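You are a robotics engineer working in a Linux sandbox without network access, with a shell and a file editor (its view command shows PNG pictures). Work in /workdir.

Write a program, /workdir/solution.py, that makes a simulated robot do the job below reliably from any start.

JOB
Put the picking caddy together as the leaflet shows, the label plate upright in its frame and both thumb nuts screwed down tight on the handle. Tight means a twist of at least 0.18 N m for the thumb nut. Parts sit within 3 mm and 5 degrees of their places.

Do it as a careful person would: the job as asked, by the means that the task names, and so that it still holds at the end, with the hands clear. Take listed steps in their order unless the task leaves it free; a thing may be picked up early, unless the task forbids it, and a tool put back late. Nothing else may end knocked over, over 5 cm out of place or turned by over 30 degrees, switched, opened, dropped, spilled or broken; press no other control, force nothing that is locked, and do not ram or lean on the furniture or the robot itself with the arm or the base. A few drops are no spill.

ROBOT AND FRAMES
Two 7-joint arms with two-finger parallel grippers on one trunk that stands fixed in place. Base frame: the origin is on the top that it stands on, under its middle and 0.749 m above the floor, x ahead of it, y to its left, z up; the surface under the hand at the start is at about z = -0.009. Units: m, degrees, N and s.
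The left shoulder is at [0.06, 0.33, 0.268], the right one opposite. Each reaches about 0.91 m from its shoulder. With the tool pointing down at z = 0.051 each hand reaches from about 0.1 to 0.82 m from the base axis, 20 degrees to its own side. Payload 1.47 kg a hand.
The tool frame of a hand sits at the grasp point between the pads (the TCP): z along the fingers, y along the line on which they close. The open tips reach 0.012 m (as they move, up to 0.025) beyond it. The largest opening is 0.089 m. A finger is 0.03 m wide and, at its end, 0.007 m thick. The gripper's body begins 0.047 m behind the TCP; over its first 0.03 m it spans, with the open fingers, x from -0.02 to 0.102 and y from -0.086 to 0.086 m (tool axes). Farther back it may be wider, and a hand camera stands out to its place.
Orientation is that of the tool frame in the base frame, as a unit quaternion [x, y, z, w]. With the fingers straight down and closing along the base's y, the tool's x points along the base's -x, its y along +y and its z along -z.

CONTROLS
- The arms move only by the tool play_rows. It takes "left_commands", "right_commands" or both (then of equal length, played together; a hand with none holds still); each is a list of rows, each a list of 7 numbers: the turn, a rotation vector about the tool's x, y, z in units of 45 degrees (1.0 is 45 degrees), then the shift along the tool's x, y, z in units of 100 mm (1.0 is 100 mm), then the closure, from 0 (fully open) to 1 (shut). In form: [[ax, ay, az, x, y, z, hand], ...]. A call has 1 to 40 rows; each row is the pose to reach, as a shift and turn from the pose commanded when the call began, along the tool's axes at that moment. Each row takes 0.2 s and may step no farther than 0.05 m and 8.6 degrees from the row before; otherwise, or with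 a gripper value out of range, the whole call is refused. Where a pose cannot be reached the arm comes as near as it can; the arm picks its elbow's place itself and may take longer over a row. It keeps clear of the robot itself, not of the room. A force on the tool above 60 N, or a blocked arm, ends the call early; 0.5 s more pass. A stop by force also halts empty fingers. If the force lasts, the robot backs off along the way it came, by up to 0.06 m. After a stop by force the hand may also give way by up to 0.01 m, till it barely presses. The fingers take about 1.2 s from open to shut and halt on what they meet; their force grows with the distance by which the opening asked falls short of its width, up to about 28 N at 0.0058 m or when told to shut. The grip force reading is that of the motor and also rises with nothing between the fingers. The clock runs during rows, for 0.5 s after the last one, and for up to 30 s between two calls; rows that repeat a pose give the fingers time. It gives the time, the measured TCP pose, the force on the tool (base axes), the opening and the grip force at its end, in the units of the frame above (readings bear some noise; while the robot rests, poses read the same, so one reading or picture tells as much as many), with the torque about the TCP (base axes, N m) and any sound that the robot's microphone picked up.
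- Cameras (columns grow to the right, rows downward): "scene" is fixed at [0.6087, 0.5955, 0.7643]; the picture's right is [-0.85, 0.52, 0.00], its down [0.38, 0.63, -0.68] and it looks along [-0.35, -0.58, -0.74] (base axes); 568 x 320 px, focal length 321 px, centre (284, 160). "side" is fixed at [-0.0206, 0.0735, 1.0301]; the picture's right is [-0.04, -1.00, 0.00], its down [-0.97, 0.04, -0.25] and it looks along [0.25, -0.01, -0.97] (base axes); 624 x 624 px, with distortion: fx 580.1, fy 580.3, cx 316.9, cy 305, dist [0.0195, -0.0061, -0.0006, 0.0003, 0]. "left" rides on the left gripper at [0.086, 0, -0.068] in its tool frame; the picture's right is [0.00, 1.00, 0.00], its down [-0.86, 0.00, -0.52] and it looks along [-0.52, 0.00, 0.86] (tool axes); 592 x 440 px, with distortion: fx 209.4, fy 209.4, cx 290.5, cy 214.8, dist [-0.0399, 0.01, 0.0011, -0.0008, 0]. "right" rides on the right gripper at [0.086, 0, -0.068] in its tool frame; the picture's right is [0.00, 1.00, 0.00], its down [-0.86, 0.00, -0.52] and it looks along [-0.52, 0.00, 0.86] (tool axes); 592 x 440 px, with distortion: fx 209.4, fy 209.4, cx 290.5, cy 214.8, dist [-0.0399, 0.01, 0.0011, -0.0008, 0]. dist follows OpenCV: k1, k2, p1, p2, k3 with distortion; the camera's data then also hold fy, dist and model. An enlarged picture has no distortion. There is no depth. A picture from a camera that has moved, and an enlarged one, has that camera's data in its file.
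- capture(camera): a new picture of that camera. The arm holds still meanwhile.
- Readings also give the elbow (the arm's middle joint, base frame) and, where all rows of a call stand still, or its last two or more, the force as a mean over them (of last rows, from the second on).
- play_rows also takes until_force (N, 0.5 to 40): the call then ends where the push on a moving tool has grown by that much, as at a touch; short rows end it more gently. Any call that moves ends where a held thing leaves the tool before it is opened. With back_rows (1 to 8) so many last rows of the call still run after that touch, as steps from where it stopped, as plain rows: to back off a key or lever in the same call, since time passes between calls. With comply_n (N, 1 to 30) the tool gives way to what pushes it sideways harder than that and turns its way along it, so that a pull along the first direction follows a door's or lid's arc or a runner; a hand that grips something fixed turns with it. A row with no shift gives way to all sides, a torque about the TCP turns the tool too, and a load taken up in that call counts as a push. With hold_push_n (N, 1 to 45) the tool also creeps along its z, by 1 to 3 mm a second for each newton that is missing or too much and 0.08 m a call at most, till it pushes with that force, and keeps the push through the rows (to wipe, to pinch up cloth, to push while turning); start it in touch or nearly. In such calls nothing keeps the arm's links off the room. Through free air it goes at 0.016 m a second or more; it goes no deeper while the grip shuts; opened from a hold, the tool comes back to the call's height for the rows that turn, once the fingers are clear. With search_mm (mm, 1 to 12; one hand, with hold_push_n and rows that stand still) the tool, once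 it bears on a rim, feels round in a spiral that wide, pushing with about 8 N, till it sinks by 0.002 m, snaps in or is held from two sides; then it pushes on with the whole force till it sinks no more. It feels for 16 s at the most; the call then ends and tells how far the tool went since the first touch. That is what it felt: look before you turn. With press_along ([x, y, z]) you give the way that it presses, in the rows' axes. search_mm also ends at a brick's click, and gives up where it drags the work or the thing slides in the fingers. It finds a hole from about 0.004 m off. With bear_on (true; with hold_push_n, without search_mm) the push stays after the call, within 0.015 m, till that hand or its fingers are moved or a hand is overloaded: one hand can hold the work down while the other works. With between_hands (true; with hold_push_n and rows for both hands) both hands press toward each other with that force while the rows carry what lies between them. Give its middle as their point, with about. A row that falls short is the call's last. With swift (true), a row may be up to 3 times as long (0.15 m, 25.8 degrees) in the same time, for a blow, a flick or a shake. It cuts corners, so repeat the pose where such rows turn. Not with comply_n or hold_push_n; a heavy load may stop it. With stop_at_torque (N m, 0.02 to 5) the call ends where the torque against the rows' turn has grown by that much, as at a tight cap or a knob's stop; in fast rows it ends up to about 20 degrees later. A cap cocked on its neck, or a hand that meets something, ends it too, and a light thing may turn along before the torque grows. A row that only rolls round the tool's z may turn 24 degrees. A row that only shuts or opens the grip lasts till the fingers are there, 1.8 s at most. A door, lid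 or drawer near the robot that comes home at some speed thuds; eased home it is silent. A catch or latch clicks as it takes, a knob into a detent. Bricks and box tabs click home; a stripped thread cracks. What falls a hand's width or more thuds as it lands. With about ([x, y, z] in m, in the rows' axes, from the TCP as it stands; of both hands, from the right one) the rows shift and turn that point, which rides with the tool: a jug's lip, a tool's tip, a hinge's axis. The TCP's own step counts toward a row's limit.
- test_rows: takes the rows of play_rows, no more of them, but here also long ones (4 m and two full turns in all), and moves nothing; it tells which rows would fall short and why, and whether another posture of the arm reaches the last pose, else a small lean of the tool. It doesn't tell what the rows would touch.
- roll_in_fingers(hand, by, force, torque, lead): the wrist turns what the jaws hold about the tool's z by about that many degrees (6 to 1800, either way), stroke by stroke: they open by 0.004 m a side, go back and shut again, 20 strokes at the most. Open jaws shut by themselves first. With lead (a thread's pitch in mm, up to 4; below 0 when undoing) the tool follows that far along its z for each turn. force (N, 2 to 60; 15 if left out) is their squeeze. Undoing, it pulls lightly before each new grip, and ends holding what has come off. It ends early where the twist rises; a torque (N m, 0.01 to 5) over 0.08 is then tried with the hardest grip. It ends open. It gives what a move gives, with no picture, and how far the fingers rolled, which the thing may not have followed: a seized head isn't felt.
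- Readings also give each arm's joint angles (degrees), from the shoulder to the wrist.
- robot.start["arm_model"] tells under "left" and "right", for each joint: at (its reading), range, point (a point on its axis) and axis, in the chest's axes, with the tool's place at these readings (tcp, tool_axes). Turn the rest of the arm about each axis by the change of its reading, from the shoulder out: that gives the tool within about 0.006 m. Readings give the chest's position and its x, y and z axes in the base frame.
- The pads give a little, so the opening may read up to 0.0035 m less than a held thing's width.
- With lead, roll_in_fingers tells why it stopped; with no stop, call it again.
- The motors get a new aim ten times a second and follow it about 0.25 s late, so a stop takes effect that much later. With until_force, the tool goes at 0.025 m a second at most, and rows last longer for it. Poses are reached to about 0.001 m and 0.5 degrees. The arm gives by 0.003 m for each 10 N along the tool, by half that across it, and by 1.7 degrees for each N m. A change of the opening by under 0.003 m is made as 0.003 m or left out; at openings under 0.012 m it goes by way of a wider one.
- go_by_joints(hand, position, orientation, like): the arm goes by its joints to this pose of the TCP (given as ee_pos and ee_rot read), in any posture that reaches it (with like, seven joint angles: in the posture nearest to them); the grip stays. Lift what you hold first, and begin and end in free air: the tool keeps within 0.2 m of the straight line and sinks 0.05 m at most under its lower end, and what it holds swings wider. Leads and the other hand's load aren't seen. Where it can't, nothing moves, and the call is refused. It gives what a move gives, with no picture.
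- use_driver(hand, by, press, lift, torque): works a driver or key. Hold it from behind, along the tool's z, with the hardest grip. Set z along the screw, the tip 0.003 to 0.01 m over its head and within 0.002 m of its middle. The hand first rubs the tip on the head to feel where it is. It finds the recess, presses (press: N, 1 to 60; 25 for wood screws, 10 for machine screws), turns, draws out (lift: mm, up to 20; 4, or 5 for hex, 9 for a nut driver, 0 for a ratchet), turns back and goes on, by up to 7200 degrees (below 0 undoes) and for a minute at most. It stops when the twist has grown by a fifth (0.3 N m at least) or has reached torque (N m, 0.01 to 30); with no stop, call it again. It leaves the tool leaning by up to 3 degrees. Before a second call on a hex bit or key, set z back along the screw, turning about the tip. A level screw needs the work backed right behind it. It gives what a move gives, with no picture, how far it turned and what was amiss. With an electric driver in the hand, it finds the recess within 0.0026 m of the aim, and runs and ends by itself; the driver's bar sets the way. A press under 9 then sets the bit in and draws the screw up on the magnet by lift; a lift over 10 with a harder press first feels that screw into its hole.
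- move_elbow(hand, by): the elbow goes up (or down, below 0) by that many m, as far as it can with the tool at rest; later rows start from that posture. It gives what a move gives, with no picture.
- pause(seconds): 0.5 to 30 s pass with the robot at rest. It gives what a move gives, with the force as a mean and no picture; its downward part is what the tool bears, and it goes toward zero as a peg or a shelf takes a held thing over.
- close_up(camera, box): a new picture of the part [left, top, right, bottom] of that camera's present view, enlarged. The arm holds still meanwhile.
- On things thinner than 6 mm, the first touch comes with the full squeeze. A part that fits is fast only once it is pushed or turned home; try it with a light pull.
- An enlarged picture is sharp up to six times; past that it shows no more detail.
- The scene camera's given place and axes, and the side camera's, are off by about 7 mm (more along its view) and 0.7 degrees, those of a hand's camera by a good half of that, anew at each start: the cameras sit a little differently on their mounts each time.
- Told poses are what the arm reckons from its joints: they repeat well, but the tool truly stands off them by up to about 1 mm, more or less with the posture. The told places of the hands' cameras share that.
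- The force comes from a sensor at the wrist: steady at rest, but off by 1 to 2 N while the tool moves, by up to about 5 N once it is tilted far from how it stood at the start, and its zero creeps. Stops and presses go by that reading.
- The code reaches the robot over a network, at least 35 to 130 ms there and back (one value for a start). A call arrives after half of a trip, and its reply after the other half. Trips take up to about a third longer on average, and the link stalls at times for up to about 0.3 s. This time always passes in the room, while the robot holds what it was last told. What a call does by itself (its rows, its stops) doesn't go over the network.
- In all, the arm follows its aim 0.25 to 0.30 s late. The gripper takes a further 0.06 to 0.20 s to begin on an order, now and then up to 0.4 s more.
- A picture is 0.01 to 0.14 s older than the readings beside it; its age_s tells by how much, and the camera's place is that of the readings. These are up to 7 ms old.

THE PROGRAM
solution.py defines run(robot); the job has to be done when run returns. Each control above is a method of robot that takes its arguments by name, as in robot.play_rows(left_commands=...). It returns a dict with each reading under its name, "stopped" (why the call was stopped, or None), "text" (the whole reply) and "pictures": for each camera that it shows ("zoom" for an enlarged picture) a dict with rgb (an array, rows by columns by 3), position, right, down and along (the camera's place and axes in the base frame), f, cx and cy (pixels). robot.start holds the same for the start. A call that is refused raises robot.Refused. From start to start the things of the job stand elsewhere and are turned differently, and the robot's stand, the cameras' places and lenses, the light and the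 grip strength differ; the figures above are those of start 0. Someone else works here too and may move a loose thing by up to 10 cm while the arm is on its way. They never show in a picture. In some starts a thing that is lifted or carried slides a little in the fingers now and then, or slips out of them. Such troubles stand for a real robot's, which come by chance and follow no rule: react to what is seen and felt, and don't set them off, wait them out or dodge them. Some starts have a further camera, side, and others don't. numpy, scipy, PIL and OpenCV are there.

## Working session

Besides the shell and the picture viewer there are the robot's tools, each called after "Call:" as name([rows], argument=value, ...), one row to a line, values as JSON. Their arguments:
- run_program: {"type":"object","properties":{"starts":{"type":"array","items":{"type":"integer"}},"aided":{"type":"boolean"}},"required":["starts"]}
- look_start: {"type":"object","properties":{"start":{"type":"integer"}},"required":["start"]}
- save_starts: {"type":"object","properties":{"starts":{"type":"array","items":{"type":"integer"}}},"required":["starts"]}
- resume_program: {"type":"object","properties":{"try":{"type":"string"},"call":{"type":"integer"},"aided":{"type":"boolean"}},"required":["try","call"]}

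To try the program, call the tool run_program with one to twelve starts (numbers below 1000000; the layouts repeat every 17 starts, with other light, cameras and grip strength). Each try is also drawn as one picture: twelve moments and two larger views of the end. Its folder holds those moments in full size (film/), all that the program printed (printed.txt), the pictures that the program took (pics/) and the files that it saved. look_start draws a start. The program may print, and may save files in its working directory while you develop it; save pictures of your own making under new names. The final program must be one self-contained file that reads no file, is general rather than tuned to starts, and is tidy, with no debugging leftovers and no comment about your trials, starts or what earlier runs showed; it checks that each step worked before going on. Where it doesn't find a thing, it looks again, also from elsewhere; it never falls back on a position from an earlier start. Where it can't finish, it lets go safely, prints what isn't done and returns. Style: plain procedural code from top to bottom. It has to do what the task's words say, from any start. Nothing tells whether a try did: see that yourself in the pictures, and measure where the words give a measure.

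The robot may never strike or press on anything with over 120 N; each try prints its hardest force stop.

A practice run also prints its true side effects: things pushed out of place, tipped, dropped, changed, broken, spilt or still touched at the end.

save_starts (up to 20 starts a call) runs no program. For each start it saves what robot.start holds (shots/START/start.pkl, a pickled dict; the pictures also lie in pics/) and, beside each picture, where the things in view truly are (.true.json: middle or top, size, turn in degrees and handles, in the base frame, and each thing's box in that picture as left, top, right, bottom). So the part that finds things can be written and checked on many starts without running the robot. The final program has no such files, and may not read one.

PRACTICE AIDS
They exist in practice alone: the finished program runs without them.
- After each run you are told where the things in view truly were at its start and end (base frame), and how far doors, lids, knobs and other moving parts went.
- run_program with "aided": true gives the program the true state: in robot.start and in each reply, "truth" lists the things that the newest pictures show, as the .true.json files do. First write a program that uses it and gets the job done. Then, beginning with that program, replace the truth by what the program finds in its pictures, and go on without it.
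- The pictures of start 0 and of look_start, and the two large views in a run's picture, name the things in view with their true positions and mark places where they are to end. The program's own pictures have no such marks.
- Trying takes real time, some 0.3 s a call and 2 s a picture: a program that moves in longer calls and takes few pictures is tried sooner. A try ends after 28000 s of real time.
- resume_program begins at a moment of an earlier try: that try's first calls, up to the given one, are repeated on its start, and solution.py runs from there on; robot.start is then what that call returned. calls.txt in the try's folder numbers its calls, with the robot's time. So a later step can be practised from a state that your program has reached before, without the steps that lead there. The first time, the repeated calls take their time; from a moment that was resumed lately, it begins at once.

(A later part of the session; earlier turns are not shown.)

```bash
cd /workdir && cat src/40_plan.py
```

```text
# ---------------------------------------------------------------- planning the ways

def raised(pose, height):
    return shift(z=height) @ pose


def obstacles(job, *ignored):
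    things = [thing for thing in job.things if not thing.lost and all(thing is not other for other in ignored)]
    return job.fixtures + [part for thing in things for part in moved(thing.pose, thing.shape.boxes)]


def hand_now(job, hand):
    return moved(tool(job, hand), hand_boxes(job.reading[hand + "_width"]))


def surroundings(job, hand, *ignored):
    """The obstacles and the other hand."""
    return obstacles(job, *ignored) + hand_now(job, OTHER[hand])


def clearance(boxes, others, enough=0.05):
    """The gap that two sets of boxes leave at least."""
    (a, half_a), (b, half_b) = (map(np.array, zip(*group)) for group in (boxes, others))
    between = (a[:, None] - b)[..., :3, 3]
    spans = [np.einsum("nij,nj->ni", np.abs(pose[:, :3, :3]), half) for pose, half in ((a, half_a), (b, half_b))]
    i, j = np.nonzero((np.abs(between) - spans[0][:, None] - spans[1]).max(-1) < enough)
    axes_a, axes_b = a[i, :3, :3], b[j, :3, :3]
    across = np.cross(axes_a[..., None], axes_b[..., None, :], axis=1).reshape(-1, 3, 9)
    axes = unit(np.concatenate([axes_a, axes_b, across + 1e-9], -1).swapaxes(1, 2))
    gaps = (np.abs(axes @ between[i, j, :, None]) - np.abs(axes @ axes_a) @ half_a[i, :, None]
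            - np.abs(axes @ axes_b) @ half_b[j, :, None])
    return gaps.max(1).min(initial=enough)


def detours(job, hand, start, end):
    """Lists of points by which to carry a thing round the open tub rather than across it, best first."""
    x, y, _ = placed(inv(job.tub.pose), end[:3, 3])
    around = placed(job.tub.pose, [(0.125, y, 0), (0.125, 0.17, 0), (x, 0.17, 0), (-0.125, 0.17, 0),
                                   (-0.125, y, 0), (-0.125, -0.17, 0), (x, -0.17, 0), (0.125, -0.17, 0)])
    options = [around[np.array([k + 3 * way, k + way, k])[-count:] % 8]
               for k, (way, count) in product((0, 2, 4, 6), [(1, 1), (1, 2), (-1, 2), (1, 3), (-1, 3)])]

    def cost(via):
        stops = np.array([pose[:3, 3] for pose in [start] + arc(hand, start, end, via)])
        points = np.linspace(stops[:-1], stops[1:], 20, axis=1).reshape(-1, 3)
        over_tub = np.all(np.abs(placed(inv(job.tub.pose), points)[:, :2]) < [0.1, 0.14], 1)
        return np.hypot(*np.diff(points[:, :2], axis=0).T) @ (1 + 5 * over_tub + 3 * (points[:, 0] < 0.2))[1:]

    direct = cost(())
    return [via for via in sorted(options, key=cost)[:2] if cost(via) < direct - 0.05]


def gap_along(path, boxes, room, enough):
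    return min(clearance(moved(pose, boxes), room, enough) for pose in [path[0]] + subdivide(path[0], path[1:], 0.015))


def climb(hand, pose, height, boxes, room):
    """Two poses by which a hand rises: straight at first, and once clear away from the columns and the end of its reach."""
    away = min((pose[:2, 3] - column for column in SHOULDER.values()), key=np.linalg.norm)
    inward, rise = SHOULDER[hand] - pose[:2, 3], max(height - pose[2, 3], 0)
    aside = (unit(away) * max(0.18 - np.linalg.norm(away), 0)
             + unit(inward) * max(np.linalg.norm(inward) + 0.46 * height - 0.76, 0))
    top = shift(*aside, rise) @ pose
    bends = [raised(pose, lift) for lift in np.arange(15 * MM, rise, 15 * MM) if aside.any()]
    return [next((bend for bend in bends if gap_along([bend, top], boxes, room, 6 * MM) > 5 * MM), raised(pose, rise)), top]


def routes(job, hand, start, end, body, load, room, vias=()):
    """Paths up, round the shoulder and down on which a hand's body and its load stay clear of the room."""
    tight = []
    for via, height in product([*vias, ()], (0.13, 0.17, 0.21, 0.27, 0.37)):
        up, down = (climb(hand, pose, job.table + height, body + load, room) for pose in (start, end))
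        across = arc(hand, up[1], down[1], via)
        gap = gap_along(up[1:] + across, body + load, room, 12 * MM)
        if gap > 1 * MM and gap_along([end] + down, body, room, 1 * MM) > 0:
            stops = [start] + up + across + [down[0], end]
            path = [b for a, b in zip(stops, stops[1:-1]) if not np.allclose(a, b, atol=1e-4)] + [end]
            if gap < 12 * MM:
                tight.insert(0, path)
            else:
                yield path
    yield from tight


def in_reach(job, hand, path, by_any_way=False):
    try:
        text = job.robot.test_rows(**as_rows(job, hand, path))["text"]
    except job.robot.Refused:
        return False
    if "every row is in reach" not in text: note("reach", hand, len(path), text[:260].replace("\n", " "))  # DEBUG
    return "every row is in reach" in text or by_any_way and "no clear posture" not in text


def load_of(job, hand):
    """The boxes of what a hand holds, in its own frame."""
    return moved(inv(job.held.grasp.pose), job.held.shape.boxes) if job.held and job.held.hand == hand else []


def way_to(job, hand, end):
    """A free path for a hand that its arm can follow, or None."""
    load = load_of(job, hand)
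    vias = detours(job, hand, job.aim[hand], end) if load and job.held.kind not in ("partition", "handle") else []
    paths = routes(job, hand, job.aim[hand], end, hand_boxes(job.reading[hand + "_width"]), load,
                   surroundings(job, hand, load and job.held), vias)
    return next((path for path in paths if in_reach(job, hand, path)), None)


def back_off(job, hand):
    """Move a hand out of a tight spot step by step: a little way to where it has the most room, then back the way it came."""
    load = load_of(job, hand)
    boxes, room = hand_boxes(job.reading[hand + "_width"]) + load, surroundings(job, hand, load and job.held)
    near = [shift(*step) @ job.aim[hand] for step in product((0, -0.03, 0.03), (0, -0.03, 0.03), (0.03, 0.005))]
    near.sort(key=lambda pose: -clearance(moved(pose, boxes), room))
    for poses in [near] + [[pose] for pose in job.trail[hand][:-15:-1]]:
        least = min(clearance(moved(job.aim[hand], boxes), room), 2 * MM) - 1 * MM
        for pose in poses:
            if gap_along([job.aim[hand], pose], boxes, room, 2 * MM) > least and in_reach(job, hand, [pose]):
                play(job, hand, subdivide(job.aim[hand], [pose], 0.02), until_force=10)
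                print("  backoff", len(poses))  # DEBUG
                yield pose
                break


def travel(job, hand, end):
    """Go to a pose by a free way, and feel the way down among the things."""
    path = way_to(job, hand, end) or next(filter(None, (way_to(job, hand, end) for _ in back_off(job, hand))), None)
    if path is None:
        raise Setback("there is no free way")
    if end[2, 3] < job.table + 0.125 and len(path) > 1:
        follow(job, hand, path[:-1])
        follow(job, hand, [end], until_force=10)
    else:
        follow(job, hand, path)


def park(job, hand):
    if hand not in job.parked:
        travel(job, hand, parked(hand))
        raise_elbow(job, hand)
        job.parked.add(hand)


def raise_hands(job):
    """Take the hands up from where they start, turn their wrists toward the middle of their range, and park them."""
    job.aim = {hand: tool(job, hand) for hand in HANDS}
    for hand in HANDS:
        up = raised(job.aim[hand], max(0.32 - job.aim[hand][2, 3], 0))
        follow(job, hand, [up, up @ turn(z=job.reading[hand + "_joint angles"][6] * SIDE[hand] / 3)])
        park(job, hand)


def take_turn(job, hand, opening):
    """Clear the way for an empty hand, and set its fingers at a height from which they can rise freely."""
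    if not job.held:
        park(job, OTHER[hand])
    job.parked.discard(hand)
    if job.opening[hand] != opening:
        body, room = hand_boxes(job.opening[hand]), obstacles(job)
        for height in job.table + np.array([0.13, 0.21, 0.31]):
            bend, top = climb(hand, job.aim[hand], height, body, room)
            if gap_along([top, raised(top, 0.15)], hand_boxes(opening), room, 6 * MM) > 5 * MM:
                break
        if job.aim[hand][2, 3] < height - 10 * MM:
            follow(job, hand, [bend, top])
        grip(job, hand, opening)
    raise_elbow(job, hand)


def strain(hand, pose):
    """How awkward a pose is for an arm."""
    points = placed(pose, [(0, 0, -0.25), (0, 0, 0), MOUNT[:3, 3]])
    radius, bearing, _, spin = to_polar(hand, pose @ shift(z=-0.25))[:4]
    crowding = 0.22 - np.hypot(*(points[:, :2] - SHOULDER[OTHER[hand]]).T).min()
    return ((max(0.27 - radius, radius - 0.6, 0) / 0.055) ** 2 + (max(crowding, 0) / 0.04) ** 2
            + ((spin - 180) / 135) ** 6 + (max(abs(bearing - 20 * SIDE[hand]) - 90, 0) / 10) ** 3)


# ---------------------------------------------------------------- choosing grasps

def grasps(shape):
    """Tool poses that hold a shape, in its frame. A pitched finger's leading corner goes as deep as the bite."""
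    for place, yaw, pitch in product(shape.holds, (0, 180), (0, 8, -8, 18, -18, 30, -30, 42, -42, 52, -52)):
        if pitch == 0 or place.bite > 10 * MM:
            corner = 15 * MM * np.sign(pitch)
            pose = (place.anchor @ turn(z=yaw) @ shift(corner * min(abs(pitch) / 45 - 1, 0), 0, place.bite)
                    @ turn(y=pitch) @ shift(corner, 0, -tip_reach(place.width)))
            yield altered(place, pose=pose, cost=place.cost + abs(pitch) / 8)


def poised(thing, grasp, gap=20 * MM):
    """The tool pose from which the fingers go straight into a grasp."""
    return thing.pose @ grasp.pose @ shift(z=-grasp.bite - gap)


def cramp(pose, opening, room):
    """A cost for the lack of room round a hand."""
    gap = clearance(moved(pose, hand_boxes(opening)), room, 5 * MM)
    return (5 * MM - gap) / (2 * MM) if gap > 1 * MM else np.inf


def repeats(thing, pose):
    """How often a tool pose has been tried for a thing."""
    return sum(np.allclose(pose, other, atol=0.02) for other in thing.tried)


def pick_options(job, thing):
    """The costs, hands and grasps with which a thing can be taken or is held."""
    options = [(0.0, thing.hand, thing.grasp)] if thing.hand else []
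    for hand in [hand for hand in HANDS if hand != thing.hand and thing.measured]:
        room = surroundings(job, hand, thing) if thing.hand else obstacles(job, thing)
        for grasp in grasps(thing.shape):
            pose = thing.pose @ grasp.pose
            cost = grasp.cost + strain(hand, pose) + 0.3 * (hand in job.parked) + 3 * (1 + pose[2, 2]) ** 2
            cost += sum(2 * (grasp.anchor is other.anchor) + 4 * np.allclose(grasp.pose, other.pose, atol=0.01) for other in thing.missed)
            if pose[2, 2] < 0.2 and cost < 20:
                options.append((cost + cramp(pose, grasp.opening, room), hand, grasp))
    return sorted((option for option in options if option[0] < 20), key=lambda option: option[:2])


def turned(thing, pose):
    """The poses in which a thing looks the same."""
    return [pose @ turn(z=yaw) for yaw in range(0, 360, thing.shape.period)]


def setting_costs(hand, grasp, goals, room):
    """The costs and poses of those goals at which a hand can set a thing."""
    costs = [(strain(hand, goal @ grasp.pose), goal) for goal in goals if (goal @ grasp.pose)[2, 2] < -0.6]
    return [(cost + cramp(goal @ grasp.pose, grasp.opening, room), goal) for cost, goal in costs if cost < 15]


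def seating_costs(job, thing, seat, hand, grasp, room):
    """The same for its seat. That needs a grasp from the top, and for a nut one along its axis."""
    from_top = grasp.pose[2, 2] < (-0.999 if thing.kind == "nut" else -0.7)
    return setting_costs(hand, grasp, turned(thing, job.tub.pose @ seat) if from_top else [], room)


def standing(job, room):
    """The obstacles other than the table."""
    return [(centre, half) for centre, half in room if centre[2, 3] > job.table - 0.02]


def free_places(job, thing, room):
    """The costs and poses of places on the table, between the arms, to set a thing down; a fallen nut any way up."""
    def crowding(pose):
        gap = clearance(moved(pose, thing.shape.boxes), standing(job, room), 0.08)
        return apart(pose, thing.pose)[0] + 1.5 * abs(pose[1, 3]) - 3 * gap + 10 * max(40 * MM - gap, 0) / MM

    poses = sorted((shift(x, y, job.table) @ turn(z=yaw) for x in np.arange(0.26, 0.5, 0.04)
                    for y in np.arange(-0.48, 0.5, 0.04) for yaw in range(0, thing.shape.period, 90)), key=crowding)[:2]
    places = [(0, pose) for pose in poses]
    if thing.kind == "nut" and thing.pose[2, 2] < 0.8:
        places.append((17, poses[0] @ shift(z=16 * MM) @ DOWN))
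        for yaw in range(0, 360, 45):
            pose = poses[0] @ turn(z=yaw) @ shift(z=13.4 * MM) @ turn(y=90) @ turn(z=22.5) @ inv(middle(thing.shape))
            retakes = [cost for grasp in grasps(thing.shape) if grasp.pose[2, 2] < -0.6 and (pose @ grasp.pose)[2, 2] < -0.75
                       for hand in HANDS for cost, _ in setting_costs(hand, grasp, [pose], room)]
            places.append((7 + min(retakes + [8]), pose))
    return places


def meeting_costs(job, hand, grasp, onward, room):
    """The costs and poses at which a hand can hold a thing out for the other to take with one of the onward grasps."""
    body = moved(grasp.pose, hand_boxes(grasp.opening))
    cost, second = next(((cost, other) for cost, other in onward if cramp(other.pose, other.opening, body) < 1), (0, None))
    options = []
    for y, yaw, lean in product((-0.2, 0, 0.2), (-35, 0, 35), (0, -40)) if second else ():
        a, b = grasp.pose[:3, 2], second.pose[:3, 2]
        pose = np.eye(4)
        pose[:3, :3] = Rotation.align_vectors([SIDE[hand] * Y, -Z], [b - a, a + b - 0.01 * grasp.pose[:3, 0]])[0].as_matrix()
        pose = shift(0.36, y, 0.21) @ turn(z=yaw) @ turn(y=lean) @ pose @ shift(*-grasp.anchor[:3, 3])
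        over_tub = max(0.22 - abs(y - job.tub.pose[1, 3]), 0) / 0.1
        options.append((cost + over_tub + (abs(yaw) - lean) / 70 + strain(OTHER[hand], pose @ second.pose)
                        + cramp(pose @ second.pose, second.opening, room) + strain(hand, pose @ grasp.pose)
                        + cramp(pose @ grasp.pose, grasp.opening, room), pose))
    return [(cost, pose, second) for cost, pose in sorted(options, key=lambda option: option[0])[:4]]


def carry_options(job, thing, seat):
    """The ways to get a thing on: to its seat, to a better place on the table, or to the other hand."""
    room, options, onward = obstacles(job, thing), [], {}
    for hand in HANDS:
        costs = [(grasp.cost + min([cost for cost, _ in seating_costs(job, thing, seat, hand, grasp, room)] + [9]), grasp)
                 for grasp in grasps(thing.shape)]
        onward[hand] = sorted(costs, key=lambda option: option[0])[:60]
    least = min(onward[hand][0][0] for hand in HANDS)
    places = [] if thing.shape.foot else free_places(job, thing, room)
    for cost, hand, grasp in pick_options(job, thing)[:50]:
        ends = [("table", extra + later + least + 5, goal, None) for later, place in places
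                for extra, goal in setting_costs(hand, grasp, turned(thing, place), room)]
        if thing.measured:
            ends += [("seat", *end, None) for end in seating_costs(job, thing, seat, hand, grasp, room)]
        if thing.kind != "nut":
            ends += [("hand", extra + 10, *rest) for extra, *rest in meeting_costs(job, hand, grasp, onward[OTHER[hand]], room)]
        for purpose, extra, goal, second in ends:
            extra += repeats(thing, goal @ grasp.pose) * (1 if purpose == "seat" else 5)
            options.append(SimpleNamespace(cost=cost + extra, hand=hand, grasp=grasp, goal=goal, purpose=purpose, second=second))
    return sorted((option for option in options if option.cost < 45), key=lambda option: option.cost)


def plan_carry(job, thing, seat):
    """The best of the ways to get a thing on that the arm can follow, or None."""
    ways, room = {}, obstacles(job, thing)
    for plan in carry_options(job, thing, seat)[:400]:
        hand, grasp = plan.hand, plan.grasp
        start, key = thing.pose @ grasp.pose, (hand, id(grasp))
        if key not in ways and hand != thing.hand:
            take_turn(job, hand, grasp.opening)
            way = way_to(job, hand, poised(thing, grasp))
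            ways[key] = way + [start] if way and in_reach(job, hand, way + [start]) else None
        if ways.get(key, []) is not None:
            load = moved(inv(grasp.pose), thing.shape.boxes)
            onward = islice(routes(job, hand, start, plan.goal @ grasp.pose, hand_boxes(grasp.width), load, room), 3)
            if thing.hand == OTHER[hand] or any(in_reach(job, hand, ways.get(key, []) + path) for path in onward):
                thing.tried.append(plan.goal @ grasp.pose)
                print(" plan", thing.kind, hand, "%s%.1f" % (plan.purpose, plan.cost), to_polar(hand, start).round(2), to_polar(hand, plan.goal @ grasp.pose).round(2), len(ways), grasp.width, (grasp.anchor[:3, 3] * 1e3).round())  # DEBUG
                return plan
    return None


# ---------------------------------------------------------------- choosing a way to push

def hemmed_in(thing, pose, around):
    """How hard it is to get at a thing that lies in a pose."""
    above = shift(*(pose @ middle(thing.shape))[:3, 3]) @ DOWN
    return (min(strain(hand, above @ turn(z=yaw)) for hand, yaw in product(HANDS, (0, 90, 180, 270)))
            + (30 * MM - clearance(moved(pose, thing.shape.boxes), around, 30 * MM)) / (8 * MM))


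def push_steps(job, thing):
    """The costs and shifts along the table that nothing bars."""
    around, boxes = standing(job, obstacles(job, thing)), thing.shape.boxes
    least = min(clearance(moved(thing.pose, boxes), around), 0) - 1.5 * MM
    for angle, distance in product(range(0, 360, 15), (0.03, 0.06, 0.1)):
        step = shift(*distance * turn(z=angle)[:2, 0])
        if gap_along([thing.pose, step @ thing.pose], boxes, around, 1 * MM) > least:
            yield hemmed_in(thing, step @ thing.pose, around) + 10 * distance, step


def push_starts(job, thing, step):
    """The costs and poses of shut fingers that stand just behind a thing, with their back or their side toward it."""
    way, centre = unit(step[:3, 3]), (thing.pose @ middle(thing.shape))[:3, 3]
    x, y, z = centre - way * (((centre - placed(thing.pose, thing.shape.edges[:, :3])) @ way).max() + 5 * MM)
    spot = shift(x, y, max(z - 12 * MM, job.table)) @ turn(z=np.degrees(np.arctan2(way[1], way[0])))
    for spin, lean, rake in product((0, 90, 180, 270), (0, 20, -20, 35, -35, 50, -50), (0, 15, -15, -35)):
        attitude = turn(y=rake) @ turn(x=lean) @ turn(z=spin) @ DOWN
        corners = placed(attitude, list(product((-15 * MM, 15 * MM), (-6.5 * MM, 6.5 * MM), [tip_reach(0)])))
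        lowest = corners[corners[:, 2] < corners[:, 2].min() + 1 * MM].mean(0)
        yield (abs(lean) + abs(rake)) / 15 + (spin % 180 == 0), spot @ shift(-corners[:, 0].max(), *-lowest[1:]) @ attitude


def behind(pose):
    return raised(pose, 5 * MM) @ shift(z=-25 * MM)


def plan_push(job, thing):
    """A hand, and the poses between which it can push a thing into the open, or None."""
    room, body, options = standing(job, obstacles(job, thing)), hand_boxes(0), []
    for outcome, step in push_steps(job, thing):
        for hand, (cost, pose) in product(HANDS, push_starts(job, thing, step)):
            cost += max(strain(hand, pose), strain(hand, step @ pose)) + 5 * repeats(thing, pose)
            if cost < 15:
                options.append((outcome + cost + cramp(pose, 0, room), hand, pose, step @ pose))
    options = (option for option in sorted(options, key=lambda option: option[0])
               if option[0] < 45 and gap_along(option[2:], body, room, 2 * MM) > 1 * MM)
    for cost, hand, start, end in islice(options, 300):
        take_turn(job, hand, 0)
        way = in_reach(job, hand, [start], by_any_way=True) and way_to(job, hand, behind(start))
        if way and in_reach(job, hand, way + [raised(start, 5 * MM), raised(start, -3 * MM), end, behind(end)]):
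            thing.tried.append(start)
            print(" nudge", thing.kind, hand, round(cost, 1), to_polar(hand, start).round(2), (end - start)[:2, 3].round(3))  # DEBUG
            return hand, start, end
    return None
```

```bash
cd /workdir && cat src/90_run.py
```

```text
# ---------------------------------------------------------------- taking and setting

def spy(job, hand, thing, what):  # DEBUG
    if not job.robot.start.get("truth"): return  # DEBUG
    reply = job.robot.close_up(camera=hand, box=[150, 150, 430, 360] if thing.kind in ("divider", "label") else [230, 200, 350, 290] if thing.kind == "nut" else [70, 30, 510, 360])  # DEBUG
    names = {'partition': 'long partition', 'divider': 'short divider', 'label': 'label plate', 'handle': 'carry handle', 'nut': 'thumb nut'}  # DEBUG
    mid = placed(thing.pose, [0, 0, {'partition': 0.0335, 'label': 0.025, 'nut': 0.008}.get(thing.kind, 0.032)])  # DEBUG
    for t in sorted([t for t in reply.get("truth") or [] if t["name"] == names[thing.kind]], key=lambda t: np.linalg.norm(t["centre"] - mid))[:1]:  # DEBUG
        print("  spy", what, (tool(job, hand)[:3, :3].T @ (t["centre"] - mid) * 1e3).round(1), "tilt", t["tilt"], "in tub", (placed(inv(job.tub.pose), t["centre"]) * 1e3).round(1))  # DEBUG


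def let_go(job, hand, grasp):
    """Open the fingers and draw them back."""
    if job.held and job.held.hand == hand:
        job.held.hand = job.held = None
    grip(job, hand, grasp.opening)
    follow(job, hand, [job.aim[hand] @ shift(z=-grasp.bite - 20 * MM)], 0.015)


def take(job, thing, hand, grasp):
    """Take a thing from where it rests, or from the other hand."""
    travel(job, hand, poised(thing, grasp))
    lean = 0 if np.abs(thing.pose[2, :3]).max() > 0.9999 else 3
    freedom = leeway(3, 3, 6 if thing.missed else 1 + lean / 2, lean, lean, 20 if thing.kind == "nut" else 3)
    pivot = inv(thing.pose) @ shift(*(thing.pose @ grasp.anchor)[:3, 3])
    if not best_fit(job, thing, look_twice(job, hand, thing), freedom, pivot, 24 if thing.missed else 8):
        thing.lost = True
        raise Setback("it is not where it was")
    target = thing.pose @ grasp.pose
    stop = play(job, hand, subdivide(job.aim[hand], [poised(thing, grasp, 10 * MM), target, target], 0.035), until_force=6)
    if not stop:
        grip(job, hand, 0)
    error = inv(tool(job, hand)) @ target
    print("  gripped", job.reading[hand + "_width"], job.reading[hand + "_force"], (error[:3, 3] * 1e3).round(1))  # DEBUG
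    if abs(job.reading[hand + "_width"] - grasp.width) > min(0.4 * grasp.width, 4 * MM):
        thing.missed.append(grasp)
        let_go(job, hand, grasp)
        raise Setback("the fingers did not get it")
    giver = (thing.hand, thing.grasp) if thing.hand else None
    job.held, thing.hand = thing, hand
    thing.grasp = altered(grasp, pose=grasp.pose @ inv(shift(error[0, 3], 0, error[2, 3]) @ turn(y=twist(error)[1])))
    if giver:
        let_go(job, *giver)


def lift(job, thing):
    """Lift a thing off gently, and let go if it is caught on something."""
    hand, start, thing.rested = thing.hand, job.aim[thing.hand], thing.pose
    if play(job, hand, [raised(start, 10 * MM)], until_force=15):
        thing.missed.append(thing.grasp)
        play(job, hand, subdivide(job.aim[hand], [start], 0.01), until_force=30)
        let_go(job, hand, thing.grasp)
        raise Setback("it is caught on something")


def push(job, thing):
    """Push a thing that no hand can take into the open, with shut fingers. Tells whether there was a way to."""
    plan = plan_push(job, thing)
    if plan is None:
        return False
    hand, start, end = plan
    travel(job, hand, behind(start))
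    play(job, hand, subdivide(job.aim[hand], [raised(start, 5 * MM), raised(start, -3 * MM)], 1.5 * MM), until_force=3)
    print("  touch", ((tool(job, hand) - start)[:3, 3] * 1e3).round(1), job.reading[hand + "_force"])  # DEBUG
    step, low = end @ inv(start), raised(job.aim[hand], 1 * MM)
    play(job, hand, subdivide(job.aim[hand], [low, step @ low], 4 * MM), until_force=15)
    print("  pushed", ((tool(job, hand) - end)[:3, 3] * 1e3).round(1), job.reading[hand + "_force"])  # DEBUG
    thing.pose, thing.lost = shift(*(job.aim[hand] - low)[:2, 3]) @ thing.pose, True
    follow(job, hand, [behind(job.aim[hand])], 0.01)
    return True


def check_hold(job, thing, views, freedom, tries=8):
    """See how a thing sits in the fingers now. Tells whether the views show that."""
    seen = best_fit(job, thing, views, freedom, thing.grasp.anchor @ shift(z=8 * MM), tries)
    thing.grasp = altered(thing.grasp, pose=inv(thing.pose) @ tool(job, thing.hand))
    return seen


def hold_out(job, thing, goal, second):
    """Hold a thing out to the other hand, which comes up to look at it."""
    other = OTHER[thing.hand]
    travel(job, thing.hand, goal @ thing.grasp.pose)
    take_turn(job, other, second.opening)
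    travel(job, other, poised(thing, second, 60 * MM))
    thing.measured = check_hold(job, thing, look_twice(job, other, thing), leeway(10, 1, 10, 1, 18, 1), 60)
    thing.lost = not thing.measured


def lower(job, thing, goal, entry, force):
    """Lower a held thing till it bears, gently at its guides and at the end. Gives its height over the goal."""
    target, rows = goal @ thing.grasp.pose, [job.aim[thing.hand]]
    for height, stride in ((entry + 10 * MM, 5), (entry - 5 * MM, 1.5), (10 * MM, 5), (-4 * MM, 1.5)):
        if height < rows[-1][2, 3] - target[2, 3]:
            rows += subdivide(rows[-1], [raised(target, height)], stride * MM)
    play(job, thing.hand, rows[1:], until_force=force)
    print("  down", ((inv(goal) @ thing.pose)[:3, 3] * 1e3).round(1), job.reading[thing.hand + "_force"], job.reading[thing.hand + "_ft_torque"])  # DEBUG
    return thing.pose[2, 3] - goal[2, 3]


def set_down(job, thing, goal, height=25 * MM):
    """Bring a held thing to some height over a pose on the table, lower it till it bears, and let go."""
    hand = thing.hand
    travel(job, hand, raised(goal @ thing.grasp.pose, height))
    lower(job, thing, goal, 0, 4)
    let_go(job, hand, thing.grasp)
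    thing.pose, thing.measured = goal, True


def put_aside(job, thing):
    """Lay a held thing down just as it is held: on a free place or, failing that, right where it is."""
    park(job, OTHER[thing.hand])
    points = placed(thing.pose, thing.shape.edges[:, :3])
    below = raised(thing.pose, job.table - points[:, 2].min())
    place = free_places(job, thing, obstacles(job, thing))[0][1]
    goal = shift(*place[:2, 3] - points[:, :2].mean(0)) @ below
    if way_to(job, thing.hand, raised(goal @ thing.grasp.pose, 70 * MM)):
        set_down(job, thing, goal, 70 * MM)
    else:
        lower(job, thing, below, 0, 4)
        let_go(job, thing.hand, thing.grasp)
    thing.lost = True


def press(job, thing, goal, **options):
    """Keep a light push down on a held thing for a while. Gives its height over the goal."""
    hand = thing.hand
    play(job, hand, [job.aim[hand]] * 25, hold_push_n=8, press_along=(-job.aim[hand][2, :3]).tolist(), **options)
    print("  feel" if options else "  press", ((inv(goal) @ thing.pose)[:3, 3] * 1e3).round(1), job.reading[hand + "_force"])  # DEBUG
    return thing.pose[2, 3] - goal[2, 3]


def insert(job, thing, seat):
    """Bring a held thing over its seat, take a close look, and lower it in. Where it catches, press and feel for the way."""
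    hand, shape = thing.hand, thing.shape
    hover = raised(job.tub.pose @ seat @ thing.grasp.pose, shape.entry + 25 * MM)
    freedom = {"handle": leeway(0, 0, 12, 2, 3, 0.5), "nut": leeway(0, 1, 9)}.get(thing.kind, leeway(0, 1, 0))
    travel(job, hand, hover)
    for _ in range(2):
        best_fit(job, job.tub, look_at(job, hand, job.tub), leeway(2, 2, 0, 0, 0, 0.5), tries=4)
        check_hold(job, thing, look_at(job, hand, thing), freedom)
        spy(job, hand, thing, "hover")  # DEBUG
        goal = job.tub.pose @ seat
        for feel in ({}, {"search_mm": 4}):
            if lower(job, thing, goal, shape.entry, 7) < shape.slack or press(job, thing, goal, **feel) < shape.slack:
                return
        spy(job, hand, thing, "stuck")  # DEBUG
        follow(job, hand, [raised(job.aim[hand], hover[2, 3] - job.aim[hand][2, 3])], 0.005)
    thing.measured = False
    raise Setback("it does not go in")


def screw_down(job, nut):
    """Turn a nut that is held on its stud till it stops. It counts as tight once a fresh grip gets it no farther."""
    hand, rolled = nut.hand, 0
    for _ in range(5):
        job.reading = job.robot.roll_in_fingers(hand=hand, by=1080, force=20, torque=0.29, lead=1.0)
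        job.aim[hand] = tool(job, hand)
        rolled += job.reading["fingers rolled"]
        print("  roll", [l for l in job.reading["text"].split("\n") if not l.startswith(("left", "right", "chest", "clock"))])  # DEBUG
        if job.reading["stopped"]:
            break
    nut.tight = "torque asked for" in (job.reading["stopped"] or "") and rolled < 30


# ---------------------------------------------------------------- the job

def offset(job, thing, seat):
    """How far a thing is from its seat, sideways and in height."""
    x, y, z = np.abs(placed(inv(job.tub.pose @ seat), thing.pose[:3, 3]))
    return max(x, y), z


def is_seated(job, thing, seat):
    aside, height = offset(job, thing, seat)
    if thing.hand or thing.lost or height > 2.8 * MM:
        return False
    if thing.kind == "nut":
        return thing.tight and aside < 6 * MM
    return aside < 3.5 * MM and min(apart(thing.pose, pose)[1] for pose in turned(thing, job.tub.pose @ seat)) < 4


def carry_out(job, thing, seat, plan):
    """Take a thing and, as planned, hold it out, set it down, put it in its seat or screw it down there."""
    hand, resting = plan.hand, not thing.hand
    aside, height = offset(job, thing, seat)
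    on_stud = thing.kind == "nut" and aside < 6 * MM and height < thing.shape.slack
    if hand != thing.hand:
        take(job, thing, hand, plan.grasp)
    if resting and not on_stud:
        lift(job, thing)
    park(job, OTHER[hand])
    if not on_stud:
        raise_elbow(job, hand)
    if plan.purpose == "hand":
        hold_out(job, thing, plan.goal, plan.second)
    elif plan.purpose == "table":
        set_down(job, thing, plan.goal)
    else:
        seat = inv(job.tub.pose) @ plan.goal
        if on_stud:
            screw_down(job, thing)
        else:
            insert(job, thing, seat)
        let_go(job, hand, thing.grasp)
        thing.pose = job.tub.pose @ seat
        freedom = {"nut": leeway(2, 2, 8, 0, 0, 22), "handle": leeway(2, 2, 6, 0, 1, 1)}.get(thing.kind, leeway(1, 2, 5, 0, 0, 2))
        if not best_fit(job, thing, look_twice(job, hand, thing), freedom, tries=16):
            thing.lost = True
            raise Setback("it is not in its place")
        spy(job, hand, thing, "in")  # DEBUG


def install(job, thing, seat):
    """Get a thing into its seat, whatever befalls it on the way. Tells whether it is there."""
    for _ in range(20):
        try:
            if thing.lost and thing.hand:
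                put_aside(job, thing)
            if thing.lost and not search(job, thing):
                print(f"The {thing.kind} is nowhere to be seen.")
                return False
            if is_seated(job, thing, seat):
                print("DONE", thing.kind)  # DEBUG
                thing.pose, thing.seated = job.tub.pose @ seat, True
                return True
            plan = plan_carry(job, thing, seat)
            if plan:
                carry_out(job, thing, seat, plan)
            elif thing.hand:
                put_aside(job, thing)
            elif not push(job, thing):
                print(f"No hand can get at the {thing.kind}.")
                return False
        except (Setback, job.robot.Refused) as setback:
            print(f"Setback with the {thing.kind}: {setback}")
    return False


def wind_up(job):
    """Put down what is still held, and take the hands away."""
    for hand in sorted(HANDS, key=lambda hand: bool(load_of(job, hand))):
        try:
            if load_of(job, hand):
                put_aside(job, job.held)
            park(job, hand)
        except (Setback, job.robot.Refused) as setback:
            print(f"The {hand} hand is not parked: {setback}")


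def run(robot):
    job = SimpleNamespace(
        robot=robot, reading=robot.start, aim={}, opening=dict.fromkeys(HANDS, WIDEST), held=None,
        parked=set(), trail={hand: [] for hand in HANDS}, lens={}, correction=dict.fromkeys(HANDS, np.eye(4)),
        things=[], tub=None, fixtures=list(STAND), table=-5 * MM)
    np.set_printoptions(suppress=True, linewidth=200, legacy="1.25")  # DEBUG
    steps = list(SEATS)
    try:
        raise_hands(job)
        take_stock(job)
        for kind, seat in SEATS:
            loose = [thing for thing in job.things if thing.kind == kind and not thing.seated]
            if not install(job, min(loose, key=lambda thing: (thing.lost, thing.pose[1, 3])), seat):
                break
            steps.pop(0)
    except (Setback, robot.Refused) as setback:
        print(f"Cannot begin: {setback}")
    finally:
        wind_up(job)
        print("Not done: " + ", ".join(kind for kind, _ in steps) if steps else "The caddy is put together.")
```

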